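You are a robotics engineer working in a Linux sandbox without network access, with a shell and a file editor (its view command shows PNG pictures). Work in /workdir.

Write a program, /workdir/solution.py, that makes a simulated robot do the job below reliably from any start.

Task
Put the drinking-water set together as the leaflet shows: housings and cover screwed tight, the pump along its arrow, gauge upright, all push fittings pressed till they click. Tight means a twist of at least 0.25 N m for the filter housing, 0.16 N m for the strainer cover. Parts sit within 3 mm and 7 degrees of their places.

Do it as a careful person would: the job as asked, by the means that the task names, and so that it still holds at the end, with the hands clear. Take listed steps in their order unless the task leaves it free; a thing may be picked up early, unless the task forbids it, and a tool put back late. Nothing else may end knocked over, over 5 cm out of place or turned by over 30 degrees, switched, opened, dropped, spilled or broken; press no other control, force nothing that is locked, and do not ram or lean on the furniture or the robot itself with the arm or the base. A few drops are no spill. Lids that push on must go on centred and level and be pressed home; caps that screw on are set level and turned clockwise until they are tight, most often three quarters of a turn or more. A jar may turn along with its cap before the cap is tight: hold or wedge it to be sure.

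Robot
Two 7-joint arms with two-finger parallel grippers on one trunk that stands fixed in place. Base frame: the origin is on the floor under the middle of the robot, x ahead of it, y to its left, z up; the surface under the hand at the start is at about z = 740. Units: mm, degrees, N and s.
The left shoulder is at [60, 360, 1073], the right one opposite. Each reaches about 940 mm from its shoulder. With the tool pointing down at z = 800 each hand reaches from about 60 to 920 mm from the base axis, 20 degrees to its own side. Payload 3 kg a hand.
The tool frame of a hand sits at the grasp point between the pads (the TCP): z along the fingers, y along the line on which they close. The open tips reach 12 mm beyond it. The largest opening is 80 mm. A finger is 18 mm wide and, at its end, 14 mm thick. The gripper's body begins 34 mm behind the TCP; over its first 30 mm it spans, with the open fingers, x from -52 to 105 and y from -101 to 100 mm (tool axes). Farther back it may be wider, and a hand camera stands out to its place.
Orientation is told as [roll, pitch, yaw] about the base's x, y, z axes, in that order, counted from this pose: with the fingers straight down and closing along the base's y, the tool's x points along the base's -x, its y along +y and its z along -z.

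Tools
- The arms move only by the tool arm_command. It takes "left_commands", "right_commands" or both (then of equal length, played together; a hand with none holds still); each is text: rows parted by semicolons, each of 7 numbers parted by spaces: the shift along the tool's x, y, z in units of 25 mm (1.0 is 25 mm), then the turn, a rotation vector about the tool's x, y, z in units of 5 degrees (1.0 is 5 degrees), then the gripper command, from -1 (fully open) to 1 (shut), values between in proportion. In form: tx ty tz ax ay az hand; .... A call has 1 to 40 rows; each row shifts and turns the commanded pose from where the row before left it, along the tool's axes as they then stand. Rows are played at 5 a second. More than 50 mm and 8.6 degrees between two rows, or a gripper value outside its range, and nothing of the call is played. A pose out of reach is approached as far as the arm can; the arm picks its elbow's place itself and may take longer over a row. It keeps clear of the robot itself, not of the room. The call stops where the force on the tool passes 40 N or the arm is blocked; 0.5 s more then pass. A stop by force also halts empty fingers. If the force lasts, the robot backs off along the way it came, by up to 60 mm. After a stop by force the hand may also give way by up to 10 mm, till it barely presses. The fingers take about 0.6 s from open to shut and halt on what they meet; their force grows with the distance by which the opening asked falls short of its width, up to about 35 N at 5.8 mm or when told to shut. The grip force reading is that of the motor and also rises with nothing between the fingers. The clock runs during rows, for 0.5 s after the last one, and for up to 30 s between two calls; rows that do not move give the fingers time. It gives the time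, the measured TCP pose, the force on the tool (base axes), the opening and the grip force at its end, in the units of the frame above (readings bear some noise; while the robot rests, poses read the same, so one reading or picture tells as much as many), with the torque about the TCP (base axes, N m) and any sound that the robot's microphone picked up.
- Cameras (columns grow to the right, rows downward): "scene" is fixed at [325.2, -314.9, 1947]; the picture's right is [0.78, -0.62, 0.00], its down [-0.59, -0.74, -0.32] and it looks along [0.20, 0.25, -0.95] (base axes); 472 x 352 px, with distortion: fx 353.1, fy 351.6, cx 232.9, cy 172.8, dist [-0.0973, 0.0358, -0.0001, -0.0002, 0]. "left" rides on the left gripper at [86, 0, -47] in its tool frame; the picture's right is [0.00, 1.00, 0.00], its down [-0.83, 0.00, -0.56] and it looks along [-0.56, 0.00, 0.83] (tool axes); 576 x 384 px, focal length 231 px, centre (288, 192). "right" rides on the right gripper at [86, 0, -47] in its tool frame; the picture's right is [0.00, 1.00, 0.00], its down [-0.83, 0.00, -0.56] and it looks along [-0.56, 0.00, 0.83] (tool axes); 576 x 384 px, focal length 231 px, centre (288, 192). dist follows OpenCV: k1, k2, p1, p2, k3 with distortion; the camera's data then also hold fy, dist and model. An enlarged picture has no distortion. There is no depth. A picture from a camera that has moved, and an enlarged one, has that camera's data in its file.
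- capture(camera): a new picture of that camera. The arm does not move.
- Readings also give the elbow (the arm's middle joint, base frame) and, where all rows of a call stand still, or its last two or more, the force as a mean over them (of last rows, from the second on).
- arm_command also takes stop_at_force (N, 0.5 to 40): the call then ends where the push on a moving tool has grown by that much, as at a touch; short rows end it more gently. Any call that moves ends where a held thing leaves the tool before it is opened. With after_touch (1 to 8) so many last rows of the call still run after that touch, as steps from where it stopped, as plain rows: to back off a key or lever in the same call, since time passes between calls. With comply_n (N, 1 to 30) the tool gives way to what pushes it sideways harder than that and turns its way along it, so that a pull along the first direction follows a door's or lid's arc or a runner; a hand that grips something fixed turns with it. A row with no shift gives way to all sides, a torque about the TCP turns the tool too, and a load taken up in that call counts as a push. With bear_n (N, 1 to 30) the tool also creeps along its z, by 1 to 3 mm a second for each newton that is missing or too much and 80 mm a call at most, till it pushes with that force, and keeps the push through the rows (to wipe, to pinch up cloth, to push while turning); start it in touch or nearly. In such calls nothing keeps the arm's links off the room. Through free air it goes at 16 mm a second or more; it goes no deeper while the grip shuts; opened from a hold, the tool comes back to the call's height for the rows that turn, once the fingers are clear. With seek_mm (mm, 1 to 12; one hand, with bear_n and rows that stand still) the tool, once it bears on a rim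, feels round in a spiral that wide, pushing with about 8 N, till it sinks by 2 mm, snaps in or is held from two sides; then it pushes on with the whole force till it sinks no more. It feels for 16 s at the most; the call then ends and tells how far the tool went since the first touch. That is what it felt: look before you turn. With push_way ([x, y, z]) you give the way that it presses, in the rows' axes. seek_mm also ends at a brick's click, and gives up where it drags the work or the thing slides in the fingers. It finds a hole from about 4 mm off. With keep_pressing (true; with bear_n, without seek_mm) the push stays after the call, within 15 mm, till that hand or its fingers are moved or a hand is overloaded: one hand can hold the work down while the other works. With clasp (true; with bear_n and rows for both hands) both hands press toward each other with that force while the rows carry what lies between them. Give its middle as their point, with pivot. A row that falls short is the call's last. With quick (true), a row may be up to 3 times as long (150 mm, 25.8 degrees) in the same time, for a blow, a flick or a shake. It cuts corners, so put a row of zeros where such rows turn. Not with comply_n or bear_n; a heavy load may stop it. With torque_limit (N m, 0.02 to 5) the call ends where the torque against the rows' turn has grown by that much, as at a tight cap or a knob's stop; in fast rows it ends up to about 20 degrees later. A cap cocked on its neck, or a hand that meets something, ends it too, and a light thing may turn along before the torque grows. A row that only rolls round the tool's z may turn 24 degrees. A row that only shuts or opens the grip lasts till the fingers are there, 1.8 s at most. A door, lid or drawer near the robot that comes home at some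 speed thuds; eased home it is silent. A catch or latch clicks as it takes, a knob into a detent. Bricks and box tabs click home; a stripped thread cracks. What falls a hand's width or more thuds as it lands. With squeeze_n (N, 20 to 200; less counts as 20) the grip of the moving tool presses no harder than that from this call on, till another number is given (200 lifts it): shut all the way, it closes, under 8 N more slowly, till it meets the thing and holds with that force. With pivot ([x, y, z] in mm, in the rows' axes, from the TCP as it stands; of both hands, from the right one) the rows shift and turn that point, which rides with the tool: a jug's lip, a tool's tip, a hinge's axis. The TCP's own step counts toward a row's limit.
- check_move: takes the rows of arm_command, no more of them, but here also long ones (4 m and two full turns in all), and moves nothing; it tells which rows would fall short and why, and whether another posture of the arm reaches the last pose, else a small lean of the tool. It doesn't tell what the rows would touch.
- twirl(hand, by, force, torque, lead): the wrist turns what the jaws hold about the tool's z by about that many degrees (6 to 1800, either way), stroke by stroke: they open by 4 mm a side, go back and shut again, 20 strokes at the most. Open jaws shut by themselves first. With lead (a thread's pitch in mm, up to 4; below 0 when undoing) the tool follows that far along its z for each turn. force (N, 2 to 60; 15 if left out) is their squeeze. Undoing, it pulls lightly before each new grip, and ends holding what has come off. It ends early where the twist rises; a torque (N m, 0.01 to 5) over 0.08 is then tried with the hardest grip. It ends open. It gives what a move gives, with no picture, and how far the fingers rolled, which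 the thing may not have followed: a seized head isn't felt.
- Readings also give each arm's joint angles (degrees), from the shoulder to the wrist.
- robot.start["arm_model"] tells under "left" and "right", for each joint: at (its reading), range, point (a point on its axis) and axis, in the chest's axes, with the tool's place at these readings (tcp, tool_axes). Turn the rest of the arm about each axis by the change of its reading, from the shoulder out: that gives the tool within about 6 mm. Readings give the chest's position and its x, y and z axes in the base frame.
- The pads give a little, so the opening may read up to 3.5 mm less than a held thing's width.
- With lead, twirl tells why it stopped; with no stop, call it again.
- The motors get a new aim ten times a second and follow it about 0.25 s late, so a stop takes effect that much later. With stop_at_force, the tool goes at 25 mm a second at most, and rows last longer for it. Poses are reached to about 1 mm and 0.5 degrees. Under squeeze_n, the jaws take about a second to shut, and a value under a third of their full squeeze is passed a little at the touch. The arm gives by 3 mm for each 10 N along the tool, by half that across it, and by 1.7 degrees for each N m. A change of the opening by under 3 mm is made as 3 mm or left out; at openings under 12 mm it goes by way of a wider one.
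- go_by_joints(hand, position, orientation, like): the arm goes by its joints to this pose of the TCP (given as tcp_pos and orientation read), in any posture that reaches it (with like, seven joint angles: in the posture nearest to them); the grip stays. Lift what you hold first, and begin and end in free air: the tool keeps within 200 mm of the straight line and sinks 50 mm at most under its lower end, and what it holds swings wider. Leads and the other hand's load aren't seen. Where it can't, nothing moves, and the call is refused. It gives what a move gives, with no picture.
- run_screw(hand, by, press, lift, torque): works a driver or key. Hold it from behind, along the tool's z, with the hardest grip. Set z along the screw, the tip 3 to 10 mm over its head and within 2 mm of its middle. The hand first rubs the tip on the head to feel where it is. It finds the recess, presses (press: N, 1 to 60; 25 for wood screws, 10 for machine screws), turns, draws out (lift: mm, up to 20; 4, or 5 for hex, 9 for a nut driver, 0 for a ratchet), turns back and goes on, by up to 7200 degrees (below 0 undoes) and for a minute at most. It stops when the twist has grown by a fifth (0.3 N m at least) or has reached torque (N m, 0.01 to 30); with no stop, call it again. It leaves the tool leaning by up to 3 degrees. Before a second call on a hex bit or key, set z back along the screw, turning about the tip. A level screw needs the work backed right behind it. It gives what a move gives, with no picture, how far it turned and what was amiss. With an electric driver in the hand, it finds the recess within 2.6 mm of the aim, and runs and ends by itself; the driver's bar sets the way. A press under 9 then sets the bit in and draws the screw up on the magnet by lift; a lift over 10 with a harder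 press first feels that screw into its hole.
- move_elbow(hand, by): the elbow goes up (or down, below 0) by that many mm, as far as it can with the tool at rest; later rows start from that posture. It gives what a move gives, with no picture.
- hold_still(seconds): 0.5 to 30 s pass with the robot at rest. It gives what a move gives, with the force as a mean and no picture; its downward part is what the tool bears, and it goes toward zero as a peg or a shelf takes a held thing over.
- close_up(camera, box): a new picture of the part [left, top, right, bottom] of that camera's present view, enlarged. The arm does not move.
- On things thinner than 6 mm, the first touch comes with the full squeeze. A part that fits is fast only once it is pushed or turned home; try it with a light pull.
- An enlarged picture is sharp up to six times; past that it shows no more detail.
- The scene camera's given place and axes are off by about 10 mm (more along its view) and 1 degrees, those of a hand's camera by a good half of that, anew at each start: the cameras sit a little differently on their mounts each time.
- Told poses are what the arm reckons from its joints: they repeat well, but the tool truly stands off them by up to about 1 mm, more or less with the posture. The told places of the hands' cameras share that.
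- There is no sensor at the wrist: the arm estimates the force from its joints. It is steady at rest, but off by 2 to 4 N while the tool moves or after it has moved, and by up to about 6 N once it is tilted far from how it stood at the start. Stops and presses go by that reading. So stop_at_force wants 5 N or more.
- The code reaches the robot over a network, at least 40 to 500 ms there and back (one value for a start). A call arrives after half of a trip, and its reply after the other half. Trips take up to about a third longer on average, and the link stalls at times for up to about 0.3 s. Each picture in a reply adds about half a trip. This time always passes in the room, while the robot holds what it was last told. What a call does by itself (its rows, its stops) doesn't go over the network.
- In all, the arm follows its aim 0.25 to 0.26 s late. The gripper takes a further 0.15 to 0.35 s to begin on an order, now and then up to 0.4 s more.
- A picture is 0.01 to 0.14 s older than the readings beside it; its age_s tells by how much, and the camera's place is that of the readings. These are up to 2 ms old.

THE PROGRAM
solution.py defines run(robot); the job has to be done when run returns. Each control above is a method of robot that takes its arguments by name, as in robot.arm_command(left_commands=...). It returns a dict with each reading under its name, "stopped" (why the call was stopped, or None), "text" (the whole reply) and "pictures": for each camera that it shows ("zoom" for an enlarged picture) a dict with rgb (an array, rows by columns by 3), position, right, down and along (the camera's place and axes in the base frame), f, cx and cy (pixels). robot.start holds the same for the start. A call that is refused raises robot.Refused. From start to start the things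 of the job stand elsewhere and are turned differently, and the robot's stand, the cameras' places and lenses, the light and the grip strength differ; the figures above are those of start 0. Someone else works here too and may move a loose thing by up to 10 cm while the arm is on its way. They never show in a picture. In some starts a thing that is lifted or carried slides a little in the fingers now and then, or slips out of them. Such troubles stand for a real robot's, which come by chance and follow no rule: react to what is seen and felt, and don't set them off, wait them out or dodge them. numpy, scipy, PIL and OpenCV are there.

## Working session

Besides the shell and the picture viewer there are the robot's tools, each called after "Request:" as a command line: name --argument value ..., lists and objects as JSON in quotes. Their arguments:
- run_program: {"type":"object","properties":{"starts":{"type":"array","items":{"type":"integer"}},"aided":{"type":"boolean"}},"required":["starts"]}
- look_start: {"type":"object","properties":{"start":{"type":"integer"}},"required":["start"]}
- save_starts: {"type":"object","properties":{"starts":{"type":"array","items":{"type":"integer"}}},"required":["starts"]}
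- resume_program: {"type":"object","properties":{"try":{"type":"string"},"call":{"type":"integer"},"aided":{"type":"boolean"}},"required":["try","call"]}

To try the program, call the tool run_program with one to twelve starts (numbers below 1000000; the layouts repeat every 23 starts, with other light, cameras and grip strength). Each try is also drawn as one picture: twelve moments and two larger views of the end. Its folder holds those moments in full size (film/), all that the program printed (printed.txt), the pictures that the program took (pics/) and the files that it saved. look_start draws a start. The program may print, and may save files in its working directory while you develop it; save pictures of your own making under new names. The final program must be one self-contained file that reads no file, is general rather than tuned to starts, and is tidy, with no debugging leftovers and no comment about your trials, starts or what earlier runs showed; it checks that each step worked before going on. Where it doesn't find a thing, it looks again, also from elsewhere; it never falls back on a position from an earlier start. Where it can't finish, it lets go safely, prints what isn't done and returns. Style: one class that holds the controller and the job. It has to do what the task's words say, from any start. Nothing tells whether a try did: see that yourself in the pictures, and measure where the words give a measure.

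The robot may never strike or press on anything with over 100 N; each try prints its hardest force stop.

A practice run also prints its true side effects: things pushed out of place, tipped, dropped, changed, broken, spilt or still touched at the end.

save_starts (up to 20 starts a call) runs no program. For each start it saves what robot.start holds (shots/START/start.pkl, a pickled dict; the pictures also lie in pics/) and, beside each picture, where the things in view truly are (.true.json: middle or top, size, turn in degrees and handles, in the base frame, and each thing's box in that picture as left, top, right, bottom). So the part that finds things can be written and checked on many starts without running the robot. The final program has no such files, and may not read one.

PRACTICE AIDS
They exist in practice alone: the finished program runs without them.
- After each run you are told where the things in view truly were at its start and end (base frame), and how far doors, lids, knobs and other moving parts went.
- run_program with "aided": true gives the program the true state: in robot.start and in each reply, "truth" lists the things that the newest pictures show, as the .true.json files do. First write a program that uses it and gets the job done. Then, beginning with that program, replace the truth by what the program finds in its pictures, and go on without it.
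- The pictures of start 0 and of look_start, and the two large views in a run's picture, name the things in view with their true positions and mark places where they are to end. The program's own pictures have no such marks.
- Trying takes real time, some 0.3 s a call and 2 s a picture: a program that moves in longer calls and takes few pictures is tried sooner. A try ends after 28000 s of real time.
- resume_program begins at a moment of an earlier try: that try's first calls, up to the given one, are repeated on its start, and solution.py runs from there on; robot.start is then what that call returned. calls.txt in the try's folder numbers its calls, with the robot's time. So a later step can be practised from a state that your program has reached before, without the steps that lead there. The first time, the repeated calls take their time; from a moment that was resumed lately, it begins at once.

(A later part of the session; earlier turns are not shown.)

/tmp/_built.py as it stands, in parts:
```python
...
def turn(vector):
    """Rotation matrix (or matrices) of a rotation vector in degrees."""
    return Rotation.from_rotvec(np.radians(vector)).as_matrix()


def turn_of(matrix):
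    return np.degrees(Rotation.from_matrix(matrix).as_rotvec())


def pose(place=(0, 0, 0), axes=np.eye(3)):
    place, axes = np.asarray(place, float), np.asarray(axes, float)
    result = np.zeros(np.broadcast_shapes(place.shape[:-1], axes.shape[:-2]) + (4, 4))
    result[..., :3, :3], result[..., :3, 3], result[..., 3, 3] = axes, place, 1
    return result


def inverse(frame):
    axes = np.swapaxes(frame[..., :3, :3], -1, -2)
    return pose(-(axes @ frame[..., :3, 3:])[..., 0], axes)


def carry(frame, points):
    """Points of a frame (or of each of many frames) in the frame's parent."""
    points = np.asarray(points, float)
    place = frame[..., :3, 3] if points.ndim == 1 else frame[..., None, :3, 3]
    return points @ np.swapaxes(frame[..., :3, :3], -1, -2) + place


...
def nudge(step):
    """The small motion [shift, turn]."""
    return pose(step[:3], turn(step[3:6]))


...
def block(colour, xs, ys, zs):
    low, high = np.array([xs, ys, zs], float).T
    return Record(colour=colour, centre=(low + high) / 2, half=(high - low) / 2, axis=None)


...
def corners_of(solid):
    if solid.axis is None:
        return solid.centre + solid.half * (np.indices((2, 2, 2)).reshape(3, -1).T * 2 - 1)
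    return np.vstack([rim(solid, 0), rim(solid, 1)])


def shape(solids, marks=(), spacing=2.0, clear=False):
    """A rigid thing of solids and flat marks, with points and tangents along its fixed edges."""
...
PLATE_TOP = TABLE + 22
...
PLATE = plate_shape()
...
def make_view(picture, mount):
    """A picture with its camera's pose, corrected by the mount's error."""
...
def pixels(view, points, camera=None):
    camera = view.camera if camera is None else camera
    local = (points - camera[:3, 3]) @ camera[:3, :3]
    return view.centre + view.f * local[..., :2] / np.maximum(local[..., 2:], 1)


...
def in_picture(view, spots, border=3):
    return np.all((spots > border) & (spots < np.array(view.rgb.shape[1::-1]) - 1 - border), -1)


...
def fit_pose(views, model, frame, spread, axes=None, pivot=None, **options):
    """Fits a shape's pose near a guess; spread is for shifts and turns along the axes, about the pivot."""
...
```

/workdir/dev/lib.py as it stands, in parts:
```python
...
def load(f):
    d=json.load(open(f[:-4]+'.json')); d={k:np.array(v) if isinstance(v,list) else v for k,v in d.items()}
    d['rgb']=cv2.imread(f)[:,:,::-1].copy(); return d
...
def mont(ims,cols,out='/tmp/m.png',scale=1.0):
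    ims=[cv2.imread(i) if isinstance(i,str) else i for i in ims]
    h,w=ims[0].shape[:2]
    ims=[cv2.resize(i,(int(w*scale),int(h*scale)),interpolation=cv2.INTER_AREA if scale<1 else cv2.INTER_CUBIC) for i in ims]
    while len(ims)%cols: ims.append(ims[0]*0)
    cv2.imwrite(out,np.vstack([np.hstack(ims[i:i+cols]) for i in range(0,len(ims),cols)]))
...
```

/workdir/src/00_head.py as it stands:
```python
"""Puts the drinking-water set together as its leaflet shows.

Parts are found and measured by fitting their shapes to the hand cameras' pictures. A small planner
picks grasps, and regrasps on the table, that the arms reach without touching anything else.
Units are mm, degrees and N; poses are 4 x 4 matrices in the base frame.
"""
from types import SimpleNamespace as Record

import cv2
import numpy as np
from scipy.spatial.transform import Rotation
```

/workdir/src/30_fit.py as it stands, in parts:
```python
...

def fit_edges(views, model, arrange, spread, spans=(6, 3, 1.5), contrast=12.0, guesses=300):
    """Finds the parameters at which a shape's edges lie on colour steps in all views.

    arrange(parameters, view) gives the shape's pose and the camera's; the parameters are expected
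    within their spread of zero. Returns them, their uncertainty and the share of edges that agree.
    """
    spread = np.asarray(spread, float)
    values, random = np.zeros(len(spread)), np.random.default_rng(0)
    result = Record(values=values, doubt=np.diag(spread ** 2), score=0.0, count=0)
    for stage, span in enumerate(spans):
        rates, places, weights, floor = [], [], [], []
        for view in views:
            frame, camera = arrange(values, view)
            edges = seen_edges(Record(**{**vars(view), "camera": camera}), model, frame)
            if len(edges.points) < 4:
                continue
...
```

View /tmp/m.png

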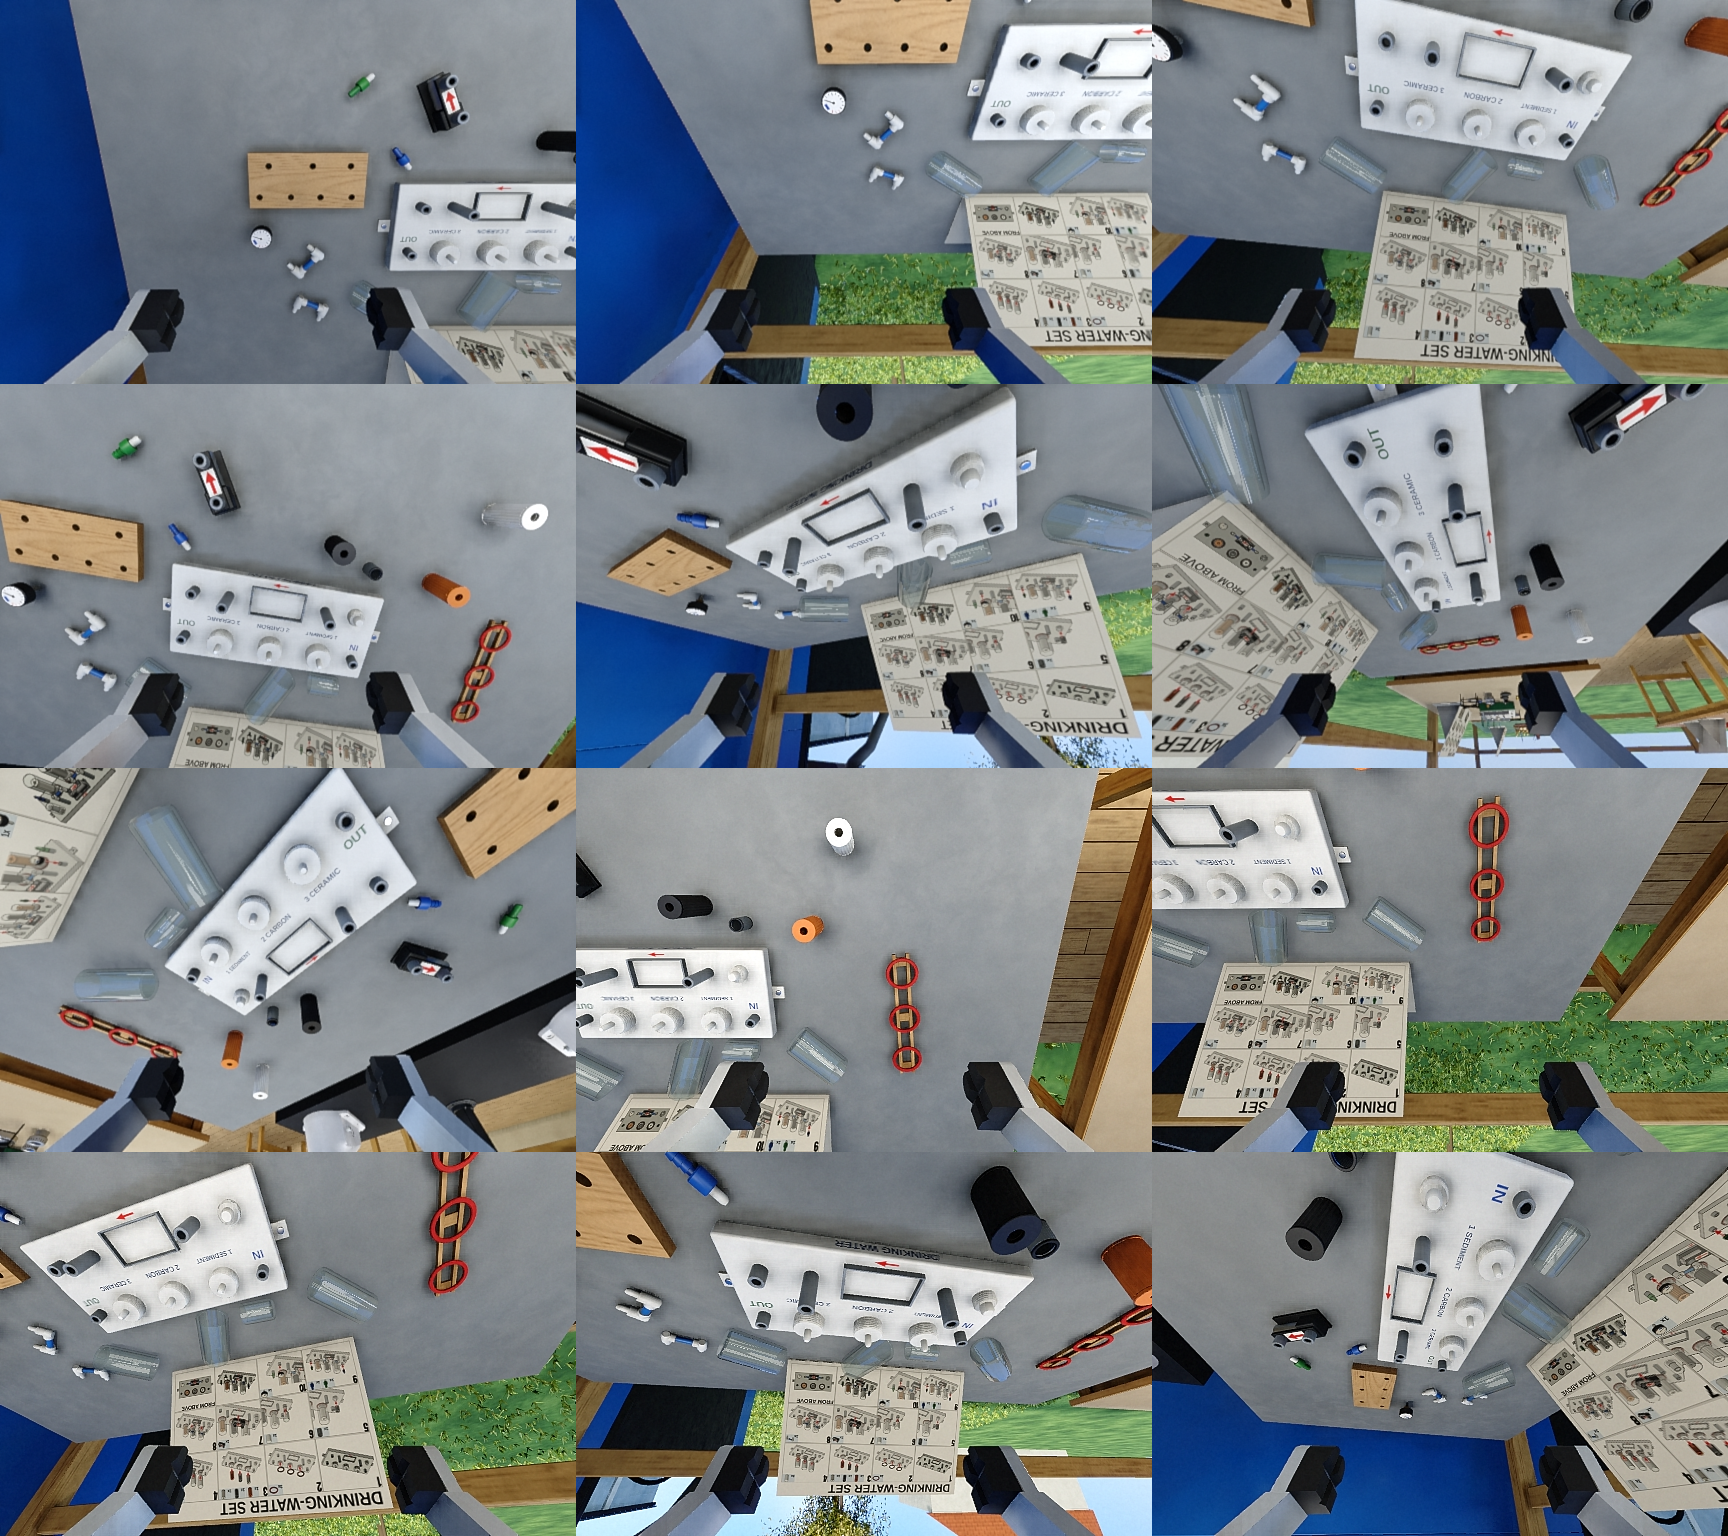

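View /tmp/m2.png

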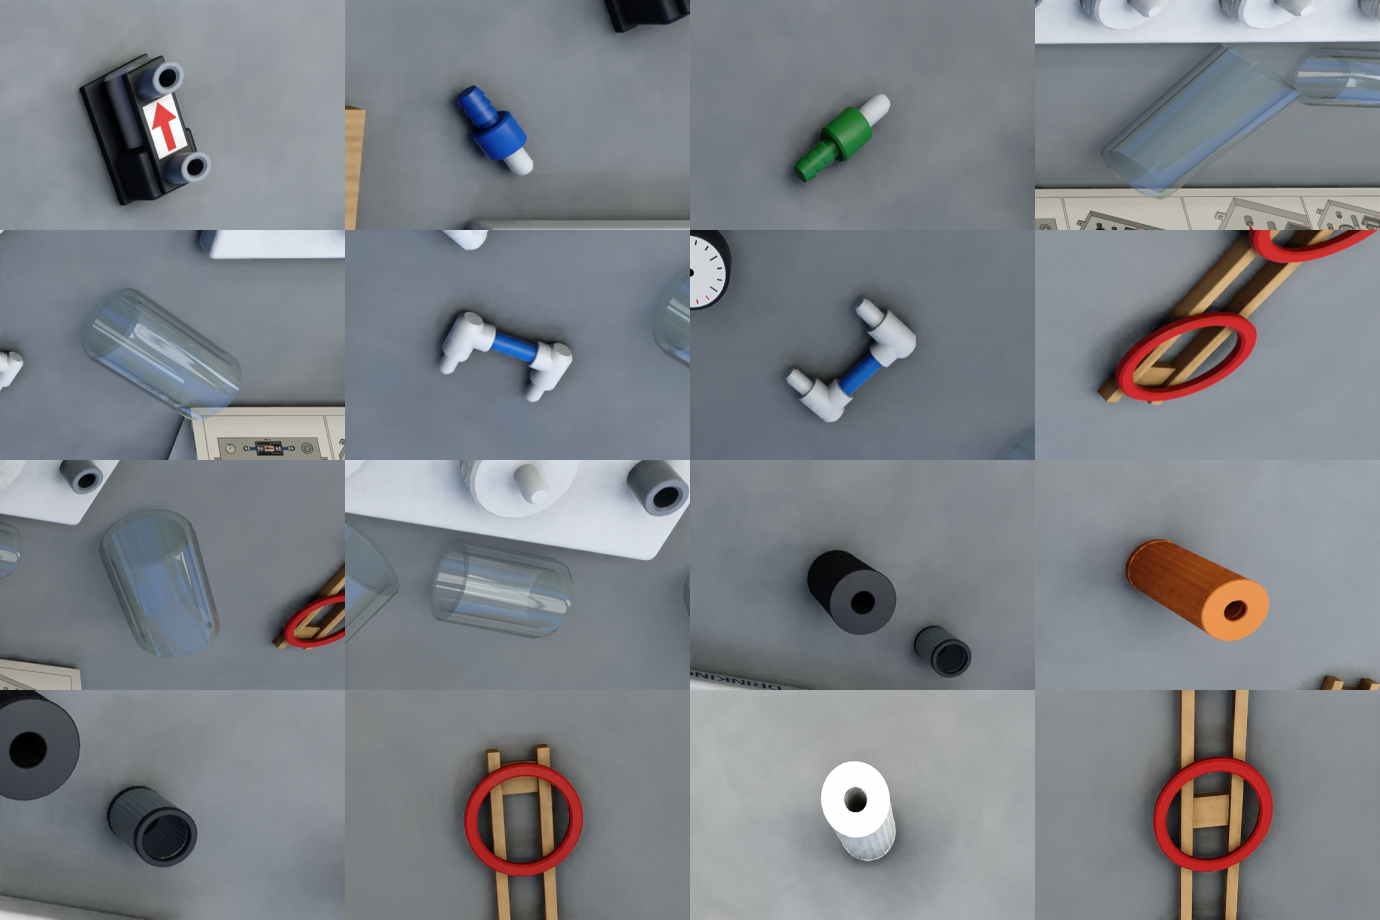

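```bash
cd /workdir && cat > src/40_find.py <<'E'
# ---------------------------------------------------------------- finding things

def plan_view(view, height, low, high, step):
    """The picture as laid on a level, rows along x and columns along y; and where it is valid."""
    xs, ys = (np.arange(a, b, step) for a, b in zip(low, high))
    points = np.stack([*np.meshgrid(xs, ys, indexing="ij"), np.full((len(xs), len(ys)), height)], -1)
    spots = pixels(view, points).astype(np.float32)
    return cv2.remap(view.rgb, spots, None, cv2.INTER_LINEAR), in_picture(view, spots), points


def find_plate(view):
    """A first guess of the plate's pose: the oblong that is palest against its surroundings."""
    step = 3.0
    plan, valid, points = plan_view(view, PLATE_TOP, (380, -480), (960, 420), step)
    pale, valid = np.log(plan.min(2) + 20) * valid, valid.astype(np.float32)
    grid = np.stack([*np.meshgrid(*[np.arange(-75, 76) * step] * 2, indexing="ij"), np.zeros((151, 151))], -1)
    best, frame = 0.0, None
    for yaw in range(-30, 31, 2):
        depth = (np.abs(grid @ turn(yaw * Z)) - PLATE.solids[0].half)[..., :2].max(-1)
        inner, outer = (np.float32(band) / band.sum() for band in ((depth > -14) & (depth < -2), (depth > 2) & (depth < 14)))
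        shares = [cv2.filter2D(valid, -1, band, borderType=cv2.BORDER_CONSTANT) for band in (inner, outer)]
        means = [cv2.filter2D(pale, -1, band, borderType=cv2.BORDER_CONSTANT) / np.maximum(share, 0.5)
                 for band, share in zip((inner, outer), shares)]
        score = (means[0] - means[1]) * (np.minimum(*shares) > 0.7) * shares[0]
        if score.max() > best:
            best, frame = score.max(), pose(points.reshape(-1, 3)[score.argmax()], turn(yaw * Z))
    return frame


def calibrate(views, plate):
    """The plate's pose and the error of a camera's mount, from views of the plate from different sides."""
    sightings = []
    for view in views:
        fit = fit_pose([view], PLATE, plate, (10, 10, 6, 0.7, 0.7, 1.5), spans=(20, 10, 5, 3, 2), guesses=1500)
        sightings.append((view, fit))
    return sightings
E
cat > /tmp/t1.py <<'E'
import sys; sys.path.insert(0,'/workdir/dev')
from lib import *
for r in sorted(glob.glob('/workdir/runs/0[01]*_start*/data.json')):
    d=json.load(open(r)); D=os.path.dirname(r)
    V={(l['hand'],l['pose']):make_view(load(D+'/'+l['file']+'.png'),np.eye(4)) for l in d['log'] if l['kind']=='full'}
    t=time.time(); p=find_plate(V['right',3]); p2=find_plate(V['left',3])
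    print(D[-12:],p[:3,3],turn_of(p[:3,:3])[2],p2[:3,3],turn_of(p2[:3,:3])[2],time.time()-t)
    for k in [('right',i) for i in (2,3,4,5,6)]+[('left',i) for i in (2,3,4,5)]:
        t=time.time(); f=calibrate([V[k]],p)[0][1]
        print('   ',k,f.frame[:3,3],turn_of(f.frame[:3,:3]),'%.2f %d %.2fs'%(f.score,f.count,time.time()-t))
E
python3 /tmp/t1.py
```

```text
s/009_start1 [671. -96. 762.] 0.0 [ 671. -102.  762.] 0.0 0.886300802230835
    ('right', 2) [675.82 -97.19 757.84] [ 0.48 -0.29  0.31] 0.54 1378 0.22s
    ('right', 3) [673.34 -96.92 756.32] [ 0.59 -0.12  0.12] 0.49 1501 0.21s
    ('right', 4) [ 677.41 -102.54  761.62] [ 0.08 -0.56  0.45] 0.47 1433 0.18s
    ('right', 5) [669.83 -92.73 759.58] [0.3  0.69 0.36] 0.57 1236 0.20s
    ('right', 6) [664.46 -98.73 757.85] [-0.18  0.74  0.22] 0.55 1381 0.18s
    ('left', 2) [ 668.72 -103.86  764.83] [-0.41  0.12 -0.17] 0.63 1524 0.19s
    ('left', 3) [ 670.72 -103.15  764.04] [-0.14 -0.23 -0.06] 0.53 1436 0.18s
    ('left', 4) [ 666.72 -101.64  764.52] [-0.49  0.45 -0.25] 0.61 1424 0.18s
    ('left', 5) [666.86 -99.61 765.05] [-0.18  0.34 -0.22] 0.64 1532 0.14s
/010_start12 [668. -36. 762.] 0.0 [677. -48. 762.] 0.0 0.929793119430542
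    ('right', 2) [678.58 -44.9  751.91] [ 0.4  -0.07  0.37] 0.58 1406 0.17s
    ('right', 3) [674.45 -44.11 748.1 ] [0.42 0.19 0.23] 0.58 1492 0.16s
    ('right', 4) [682.26 -54.19 756.13] [ 0.06 -0.12  0.54] 0.54 1434 0.13s
    ('right', 5) [668.71 -37.26 755.46] [0.18 0.65 0.43] 0.64 1402 0.18s
    ('right', 6) [659.96 -45.9  751.63] [-0.05  0.54  0.3 ] 0.57 1438 0.18s
    ('left', 2) [677.43 -48.84 766.31] [0.36 0.01 0.52] 0.57 1550 0.21s
    ('left', 3) [672.31 -47.19 769.39] [ 0.33 -0.23  0.48] 0.55 1431 0.13s
    ('left', 4) [673.59 -50.12 768.95] [-0.53 -0.22  0.56] 0.45 1367 0.12s
    ('left', 5) [670.42 -55.98 768.13] [-0.12 -0.3   0.48] 0.60 1464 0.12s
/010_start13 [668. -51. 762.] 0.0 [674. -48. 762.] 0.0 0.8451817035675049
    ('right', 2) [661.85 -53.6  769.  ] [0.35 0.45 0.56] 0.55 1327 0.12s
    ('right', 3) [665.52 -51.75 769.85] [0.45 0.26 0.3 ] 0.51 1487 0.13s
    ('right', 4) [661.27 -48.01 766.83] [0.2  0.47 0.55] 0.49 1409 0.13s
    ('right', 5) [669.51 -58.16 767.77] [-0.27  0.73  0.49] 0.57 1351 0.12s
    ('right', 6) [675.6  -52.75 770.04] [-0.44  0.21  0.42] 0.58 1411 0.17s
    ('left', 2) [669.95 -49.66 765.71] [ 0.22  0.46 -0.2 ] 0.60 1551 0.18s
    ('left', 3) [671.36 -48.91 766.57] [ 0.29  0.59 -0.03] 0.57 1430 0.13s
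    ('left', 4) [669.83 -50.93 766.86] [ 0.2   0.3  -0.12] 0.59 1357 0.15s
    ('left', 5) [669.6  -50.88 767.87] [ 0.11 -0.34 -0.19] 0.62 1457 0.13s
/010_start18 [665. -48. 762.] 0.0 [668. -54. 762.] -2.0 0.9856290817260742
    ('right', 2) [665.97 -47.45 762.06] [0.52 0.13 0.21] 0.58 1348 0.12s
    ('right', 3) [666.43 -47.8  762.81] [ 0.48 -0.02 -0.06] 0.55 1495 0.19s
    ('right', 4) [668.68 -46.9  761.51] [ 0.27 -0.11  0.22] 0.51 1420 0.15s
    ('right', 5) [666.81 -52.32 761.78] [0.13 0.75 0.16] 0.60 1337 0.15s
    ('right', 6) [670.76 -53.76 762.6 ] [-0.3   0.45  0.15] 0.59 1422 0.14s
    ('left', 2) [665.88 -50.18 767.74] [ 0.19  0.35 -0.12] 0.59 1546 0.21s
    ('left', 3) [665.9  -52.37 767.26] [ 0.21 -0.04 -0.2 ] 0.53 1445 0.21s
    ('left', 4) [667.11 -46.07 767.75] [ 0.09  0.3  -0.09] 0.58 1319 0.18s
    ('left', 5) [670.34 -45.63 768.24] [ 0.07 -0.22 -0.16] 0.59 1411 0.18s
s/010_start2 [680. -57. 762.] 0.0 [674. -51. 762.] 0.0 0.8597815036773682
    ('right', 2) [678.22 -56.3  764.79] [-0.31 -0.44 -0.14] 0.57 1396 0.20s
    ('right', 3) [678.86 -56.39 763.02] [-0.35 -0.15  0.08] 0.57 1489 0.18s
    ('right', 4) [670.25 -59.25 768.08] [-0.4  -0.08 -0.13] 0.51 1429 0.18s
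    ('right', 5) [678.91 -46.16 767.43] [ 0.12 -0.01 -0.29] 0.62 1387 0.18s
    ('right', 6) [670.04 -39.55 765.99] [ 0.47  0.03 -0.04] 0.59 1433 0.18s
    ('left', 2) [673.5  -51.11 769.93] [-0.06  0.26  0.33] 0.64 1550 0.19s
    ('left', 3) [669.16 -48.77 770.35] [ 0.04 -0.14  0.23] 0.59 1428 0.18s
    ('left', 4) [670.17 -51.77 770.89] [-0.15  0.57  0.35] 0.63 1366 0.19s
    ('left', 5) [667.84 -52.77 771.69] [0.02 0.14 0.07] 0.64 1461 0.18s
/010_start20 [656. -30. 762.] 0.0 [668.   3. 762.] 0.0 1.1129302978515625
    ('right', 2) [664.47 -34.16 752.75] [ 0.21  0.1  -0.12] 0.29 1341 0.17s
    ('right', 3) [660.03 -33.9  756.67] [-0.78  0.6  -0.37] 0.25 1516 0.19s
    ('right', 4) [663.4  -38.03 758.13] [-0.27  1.2  -0.45] 0.18 1401 0.15s
    ('right', 5) [669.06 -14.4  753.31] [ 0.9   0.29 -0.03] 0.33 1399 0.12s
    ('right', 6) [675.59 -21.58 753.99] [ 0.11  0.59 -0.22] 0.33 1442 0.18s
    ('left', 2) [655.53 -32.09 761.49] [ 1.15 -1.03  0.3 ] 0.13 1433 0.27s
    ('left', 3) [664.45 -25.58 766.75] [-0.1   0.46 -0.06] 0.21 1430 0.23s
    ('left', 4) [674.99 -27.99 758.03] [ 0.04 -0.33  0.22] 0.27 1295 0.18s
    ('left', 5) [674.68 -27.07 759.14] [-0.25  0.03 -0.04] 0.26 1247 0.18s
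/010_start22 [ 728. -195.  762.] 2.0 [ 713. -150.  762.] 0.0 0.8965539932250977
    ('right', 2) [ 714.47 -196.9   768.49] [ 0.27 -1.97  0.61] 0.24 1495 0.14s
    ('right', 3) [ 721.42 -179.91  771.05] [ 0.09 -1.31  0.44] 0.23 1495 0.13s
    ('right', 4) [ 729.12 -191.9   751.29] [ 1.33 -1.19  2.04] 0.23 1480 0.13s
    ('right', 5) [ 718.54 -199.28  768.48] [ 0.35 -1.15  0.64] 0.29 925 0.12s
    ('right', 6) [ 726.14 -201.6   773.11] [-0.02  0.63  0.72] 0.26 873 0.10s
    ('left', 2) [ 717.49 -194.6   757.04] [ 0.33 -1.17 -0.08] 0.23 1483 0.12s
    ('left', 3) [ 717.06 -184.43  758.8 ] [ 1.14 -0.48  0.84] 0.20 1422 0.12s
    ('left', 4) [ 720.97 -194.27  757.07] [-0.24 -1.13 -0.21] 0.30 1489 0.18s
    ('left', 5) [ 722.38 -198.78  757.92] [ 0.4   1.16 -0.14] 0.28 1377 0.17s
s/010_start3 [ 668. -144.  762.] 0.0 [ 674. -153.  762.] 0.0 0.8585374355316162
    ('right', 2) [ 672.61 -146.65  759.58] [-0.46  0.26  0.43] 0.56 1333 0.12s
    ('right', 3) [ 671.51 -144.34  757.95] [-0.28  0.32  0.55] 0.55 1499 0.13s
    ('right', 4) [ 675.68 -148.78  762.34] [-0.35  0.49  0.33] 0.47 1483 0.12s
    ('right', 5) [ 667.86 -144.88  760.02] [-0.44 -0.2   0.27] 0.57 1078 0.15s
    ('right', 6) [ 665.83 -150.66  758.73] [-0.02 -0.33  0.47] 0.52 1259 0.13s
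    ('left', 2) [ 672.08 -154.73  759.15] [-0.04  0.48 -0.45] 0.58 1449 0.13s
    ('left', 3) [ 677.18 -153.14  761.3 ] [ 0.13  0.62 -0.48] 0.54 1447 0.16s
    ('left', 4) [ 668.15 -156.9   759.73] [ 0.09  0.26 -0.49] 0.59 1408 0.13s
    ('left', 5) [ 665.29 -153.63  759.7 ] [ 0.18 -0.15 -0.43] 0.62 1512 0.15s
s/010_start5 [665. -18. 762.] 0.0 [665.  54. 762.] 0.0 0.975538969039917
    ('right', 2) [675.46 -33.54 752.22] [ 0.07 -1.2   0.31] 0.28 1395 0.13s
    ('right', 3) [672.17 -32.69 751.49] [-0.   -0.1   0.08] 0.28 1517 0.13s
    ('right', 4) [674.47 -30.12 762.91] [-0.17  1.02  0.52] 0.19 1407 0.14s
    ('right', 5) [667.85 -28.12 754.51] [-0.08 -0.1   0.26] 0.29 1394 0.15s
    ('right', 6) [663.09  -6.33 752.54] [-0.47  0.32  0.47] 0.26 1464 0.17s
    ('left', 2) [662.21 -22.98 768.15] [-0.03  0.31 -0.28] 0.25 1503 0.18s
    ('left', 3) [664.58 -36.42 763.26] [ 0.67 -0.99  0.22] 0.24 1440 0.13s
    ('left', 4) [669.79 -29.72 766.72] [-0.21 -0.24 -0.45] 0.25 1298 0.11s
    ('left', 5) [676.12 -30.86 768.38] [ 0.18 -0.58 -0.4 ] 0.29 1350 0.13s
s/010_start6 [725.  -6. 762.] 0.0 [728.   3. 762.] 0.0 0.8724112510681152
    ('right', 2) [717.5   -4.39 768.47] [-0.02 -0.06 -0.14] 0.59 1490 0.14s
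    ('right', 3) [720.26  -4.01 769.77] [-0.08 -0.03 -0.13] 0.59 1497 0.13s
    ('right', 4) [713.16  -1.34 766.91] [-0.2  -0.53 -0.11] 0.59 1424 0.14s
    ('right', 5) [722.83  -4.78 768.54] [ 0.35  0.09 -0.2 ] 0.59 1478 0.15s
    ('right', 6) [724.32   1.58 769.29] [ 0.27  0.12 -0.16] 0.63 1292 0.16s
    ('left', 2) [724.8   -1.54 765.7 ] [-0.04  1.09 -0.15] 0.64 1553 0.18s
    ('left', 3) [725.94   1.21 765.65] [-0.34  0.2  -0.32] 0.64 1400 0.13s
    ('left', 4) [721.12  -5.99 766.23] [ 0.78  1.15 -0.17] 0.61 1326 0.12s
    ('left', 5) [716.75  -6.54 764.48] [ 0.66  0.1  -0.15] 0.65 1123 0.16s
s/010_start7 [671. -54. 762.] 0.0 [680. -57. 762.] -2.0 0.8641479015350342
    ('right', 2) [668.27 -54.69 763.25] [-0.03 -0.21 -0.18] 0.60 1346 0.17s
    ('right', 3) [668.44 -54.97 765.74] [-0.13 -0.44 -0.14] 0.60 1489 0.19s
    ('right', 4) [665.31 -52.15 763.42] [-0.3  -0.02 -0.19] 0.55 1419 0.24s
    ('right', 5) [672.89 -54.28 763.72] [ 0.37  0.3  -0.27] 0.62 1342 0.21s
    ('right', 6) [675.01 -49.54 764.96] [ 0.36  0.27 -0.15] 0.60 1420 0.13s
    ('left', 2) [679.93 -61.66 759.68] [-0.34  0.09  0.11] 0.57 1552 0.13s
    ('left', 3) [684.25 -55.01 762.62] [-0.19  0.19  0.09] 0.59 1445 0.13s
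    ('left', 4) [666.24 -64.35 761.25] [-0.36  0.57  0.12] 0.61 1393 0.12s
    ('left', 5) [658.9  -58.6  761.14] [-0.03  0.21  0.04] 0.58 1483 0.13s
```

```bash
cd /workdir && cat > /tmp/t2.py <<'E'
import sys; sys.path.insert(0,'/workdir/dev')
from lib import *
ims=[]
for s in ('010_start2','010_start5','010_start20','010_start22'):
    D='/workdir/runs/'+s; d=json.load(open(D+'/data.json'))
    V={(l['hand'],l['pose']):make_view(load(D+'/'+l['file']+'.png'),np.eye(4)) for l in d['log'] if l['kind']=='full'}
    p=find_plate(V['right',3])
    plan=plan_view(V['right',3],762,p[:2,3]-(130,260),p[:2,3]+(130,260),0.6)[0][::-1,::-1,::-1].astype('u1')
    ims.append(plan.copy())
mont(ims,2)
E
python3 /tmp/t2.py
```

```text
(no output)
```

View /tmp/m.png

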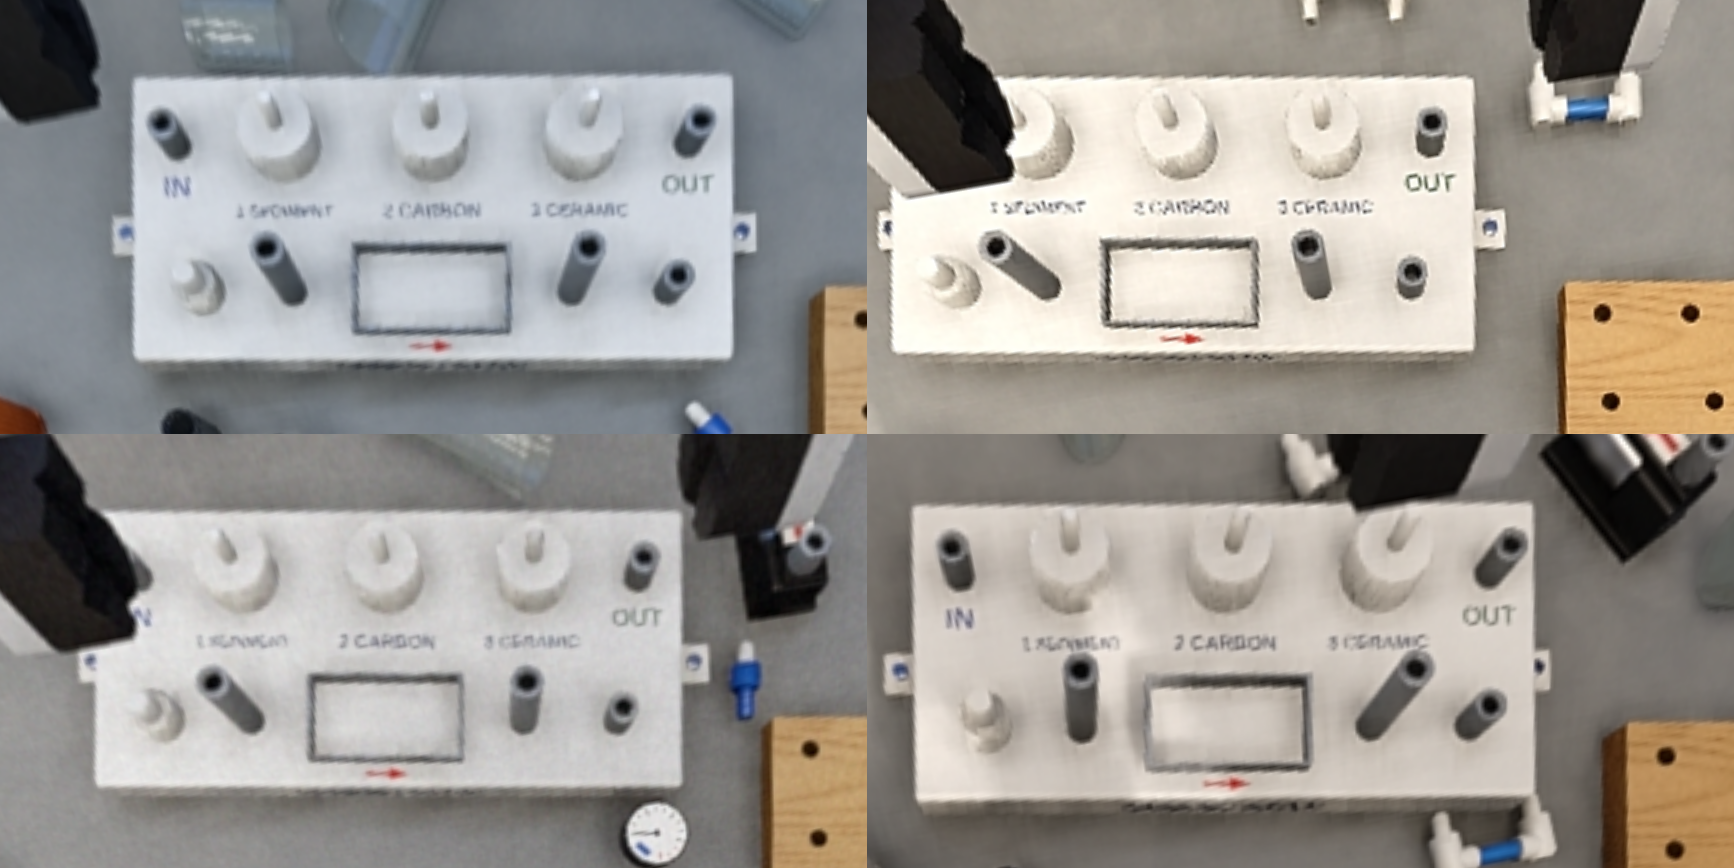

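```bash
cd /workdir && cat >> src/20_models.py <<'E'
def finger_solids(opening, margin=0.0):
    """The two fingers in the tool's frame."""
    return [block("hand", (-width - margin, width + margin), sorted((side * (opening / 2 + inner - margin), side * (opening / 2 + outer + margin))),
                  (back - margin, front + margin))
            for side in (-1, 1) for width, inner, outer, back, front in ((9, 0, 14, -8, 12), (10, 2, 21, -22, -8), (11, 7, 27, -36, -22))]


E
cat > src/40_find.py <<'E'
# ---------------------------------------------------------------- finding things

def plan_view(view, height, low, high, step):
    """The picture as laid on a level, rows along x and columns along y; where it is valid; the points."""
    xs, ys = (np.arange(a, b, step) for a, b in zip(low, high))
    points = np.stack([*np.meshgrid(xs, ys, indexing="ij"), np.full((len(xs), len(ys)), height)], -1)
    spots = pixels(view, points).astype(np.float32)
    valid = in_picture(view, spots) & (cv2.remap(covered(view), spots, None, cv2.INTER_NEAREST) == 0)
    return cv2.remap(view.rgb, spots, None, cv2.INTER_LINEAR), valid, points


def fill(image, spots, value):
    spots = np.clip(spots, -4000, 4000)
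    cv2.fillConvexPoly(image, cv2.convexHull(np.round(spots * 8).astype(np.int32)), value, shift=3)


def covered(view):
    """The pixels that the view's blockers cover."""
    mask = np.zeros(view.rgb.shape[:2], np.uint8)
    for solids, frame in view.blockers:
        for solid in solids:
            fill(mask, pixels(view, carry(frame, corners_of(solid))), 1)
    return mask


def find_plate(view):
    """A first guess of the plate's pose: the oblong that is paler than its surroundings on all four sides."""
    step = 3.0
    plan, valid, points = plan_view(view, PLATE_TOP, (380, -480), (960, 420), step)
    pale, valid = np.log(plan.min(2) + 20) * valid, valid.astype(np.float32)
    grid = np.stack([*np.meshgrid(*[np.arange(-75, 76) * step] * 2, indexing="ij"), np.zeros((151, 151))], -1)

    def mean_over(band):
        band = np.float32(band) / band.sum()
        share, total = (cv2.filter2D(image, -1, band, borderType=cv2.BORDER_CONSTANT) for image in (valid, pale))
        return np.where(share > 0.25, total / np.maximum(share, 0.25), np.nan)

    best, frame = 0.0, None
    for yaw in range(-15, 16, 3):
        local = (grid @ turn(yaw * Z))[..., :2]
        depth = np.abs(local) - PLATE.solids[0].half[:2]
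        sides = []
        for axis, sign in ((0, -1), (0, 1), (1, -1), (1, 1)):
            side = (sign * local[..., axis] > 0) & (depth[..., 1 - axis] < -5)
            sides.append(mean_over(side & (np.abs(depth[..., axis] + 12) < 9)) - mean_over(side & (np.abs(depth[..., axis] - 12) < 9)))
        score = np.sqrt(np.clip(np.nan_to_num(sides), 0, None)).prod(0)
        if score.max() > best:
            best, frame = score.max(), pose(points.reshape(-1, 3)[score.argmax()], turn(yaw * Z))
    return frame


MOUNT_SPREAD = np.array([7, 7, 7, 0.6, 0.6, 0.6])


def calibrate(views, plate):
    """The plate's pose and the error of a camera's mount, from views of the plate from several sides."""
    fits = [fit_pose([view], PLATE, plate, (10, 10, 6, 0.7, 0.7, 1.2), spans=(20, 10, 5, 3), guesses=1500) for view in views]
    good = [(view, fit) for view, fit in zip(views, fits) if fit.score > 0.42]
    if len(good) < 3:
        return None

    def arrange(values, view):
        return plate @ nudge(values[:6]), view.told @ nudge(values[6:])

    def misses(values):
        gaps = [carry(inverse(arrange(values, view)[1]) @ arrange(values, view)[0], PLATE.hull[:8])
                - carry(inverse(view.camera) @ fit.frame, PLATE.hull[:8]) for view, fit in good]
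        return np.r_[np.ravel(gaps) / 2, values / spread]

    spread = np.r_[20, 20, 0.5, 0.1, 0.1, 3, MOUNT_SPREAD]
    rough = least_squares(misses, np.zeros(12)).x
    fit = fit_edges([view for view, _ in good], PLATE, arrange, spread, spans=(4, 3, 2), start=rough, guesses=0)
    return Record(plate=plate @ nudge(fit.values[:6]), mount=nudge(fit.values[6:]), score=fit.score, values=fit.values, doubt=fit.doubt)


E
sed -i 's/^from scipy.spatial.transform import Rotation/from scipy.optimize import least_squares\nfrom scipy.spatial.transform import Rotation/' src/00_head.py
python3 - <<'E'
import re
s=open('/workdir/src/30_fit.py').read()
s=s.replace("contrast=12.0, guesses=300):","contrast=12.0, guesses=300, start=None):")
s=s.replace("values, random = np.zeros(len(spread)), np.random.default_rng(0)","values, random = np.zeros(len(spread)) if start is None else start, np.random.default_rng(0)")
open('/workdir/src/30_fit.py','w').write(s)
E
cat >> dev/lib.py <<'E'
def dataset(D):
    d=json.load(open(D+'/data.json')); V={}; Zs=[]
    for l in d['log']:
        v=make_view(load(D+'/'+l['file']+'.png'),np.eye(4)); v.hand=l['hand']; v.tool=np.array(l['tool']); v.blockers=[(finger_solids(80,12),v.tool)]; v.log=l
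        if l['kind']=='full': V[l['hand'],l['pose']]=v
        else: Zs.append(v)
    return V,Zs,d['things']
RUNS=sorted(os.path.dirname(r) for r in glob.glob('/workdir/runs/0[01]*_start*/data.json'))
E
cat > /tmp/t1.py <<'E'
import sys; sys.path.insert(0,'/workdir/dev')
from lib import *
cal={}
for D in RUNS:
    V,Zs,T=dataset(D)
    t=time.time(); p=find_plate(V['right',3]); p2=find_plate(V['left',3])
    print(D[-12:],p[:3,3],turn_of(p[:3,:3])[2],p2[:3,3],turn_of(p2[:3,:3])[2],time.time()-t)
    for h,ks in (('right',(2,3,4,5,6)),('left',(2,3,4,5))):
        t=time.time(); f=calibrate([V[h,k] for k in ks],p)
        print('   ',h,f.plate[:3,3],turn_of(f.plate[:3,:3]),f.values[6:],np.sqrt(np.diag(f.doubt)),'%.2f %.2fs'%(f.score,time.time()-t))
        cal[D,h]=(f.plate,f.mount)
pickle.dump(cal,open('/workdir/dev/cal.pkl','wb'))
E
python3 /tmp/t1.py
```

```text
s/009_start1 [668. -99. 762.] 0.0 [ 671. -105.  762.] 0.0 1.2067372798919678
    right [ 669.87 -100.79  763.82] [-0.07 -0.02 -0.11] [ 1.51  0.33 -7.81  0.27 -0.66 -0.02] [0.06 0.06 0.25 0.04 0.06 0.05 0.32 0.41 0.18 0.05 0.05 0.03] 0.50 1.10s
    left [ 669.73 -100.56  762.35] [0.01 0.06 0.11] [0.27 0.87 1.39 0.41 0.42 0.  ] [0.14 0.07 0.47 0.04 0.06 0.06 0.29 0.55 0.31 0.06 0.06 0.04] 0.59 0.85s
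/010_start12 [668. -39. 762.] 6.000000000000002 [680. -45. 762.] -3.0000000000000004 1.1573212146759033
    right [668.98 -50.04 762.7 ] [-0.01  0.1  -0.2 ] [  0.46  -0.34 -14.85   0.14  -0.67   0.21] [0.06 0.06 0.25 0.04 0.06 0.05 0.33 0.42 0.17 0.05 0.05 0.04] 0.57 0.96s
    left [669.93 -50.19 761.74] [0.06 0.07 0.05] [ 0.82 -6.96  1.13  0.17 -0.62  0.06] [0.1  0.07 0.47 0.05 0.06 0.07 0.32 0.56 0.31 0.07 0.06 0.04] 0.57 0.77s
/010_start13 [671. -48. 762.] 6.000000000000002 [674. -48. 762.] -3.0000000000000004 1.1575806140899658
    right [669.36 -49.87 763.27] [-0.03  0.08 -0.01] [ 5.62 -0.37  8.67 -0.33 -0.6   0.15] [0.05 0.06 0.24 0.04 0.06 0.05 0.29 0.38 0.16 0.05 0.05 0.03] 0.52 0.95s
    left [669.3  -49.78 762.91] [0.06 0.07 0.14] [-0.84 -4.44  1.49 -0.13  0.13 -0.33] [0.1  0.07 0.46 0.05 0.06 0.07 0.31 0.55 0.31 0.06 0.06 0.04] 0.56 0.73s
/010_start18 [659. -45. 762.] 3.0000000000000004 [668.  48. 762.] 0.0 1.13584303855896
    right [669.84 -49.84 763.  ] [ 0.    0.03 -0.05] [ 1.11  3.17  1.47  0.02 -0.55 -0.2 ] [0.05 0.06 0.24 0.04 0.06 0.05 0.31 0.4  0.16 0.05 0.05 0.03] 0.55 0.77s
    left [670.34 -49.66 762.46] [-0.01  0.07  0.1 ] [ 2.11 -2.03  6.45 -0.09  0.02 -0.27] [0.09 0.07 0.47 0.05 0.06 0.06 0.31 0.56 0.31 0.07 0.06 0.04] 0.56 0.62s
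s/010_start2 [677. 135. 762.] 0.0 [677. -48. 762.] -3.0000000000000004 1.1437625885009766Traceback (most recent call last):
  File "/tmp/t1.py", line 10, in <module>
    print('   ',h,f.plate[:3,3],turn_of(f.plate[:3,:3]),f.values[6:],np.sqrt(np.diag(f.doubt)),'%.2f %.2fs'%(f.score,time.time()-t))
                  ^^^^^^^
AttributeError: 'NoneType' object has no attribute 'plate'
```

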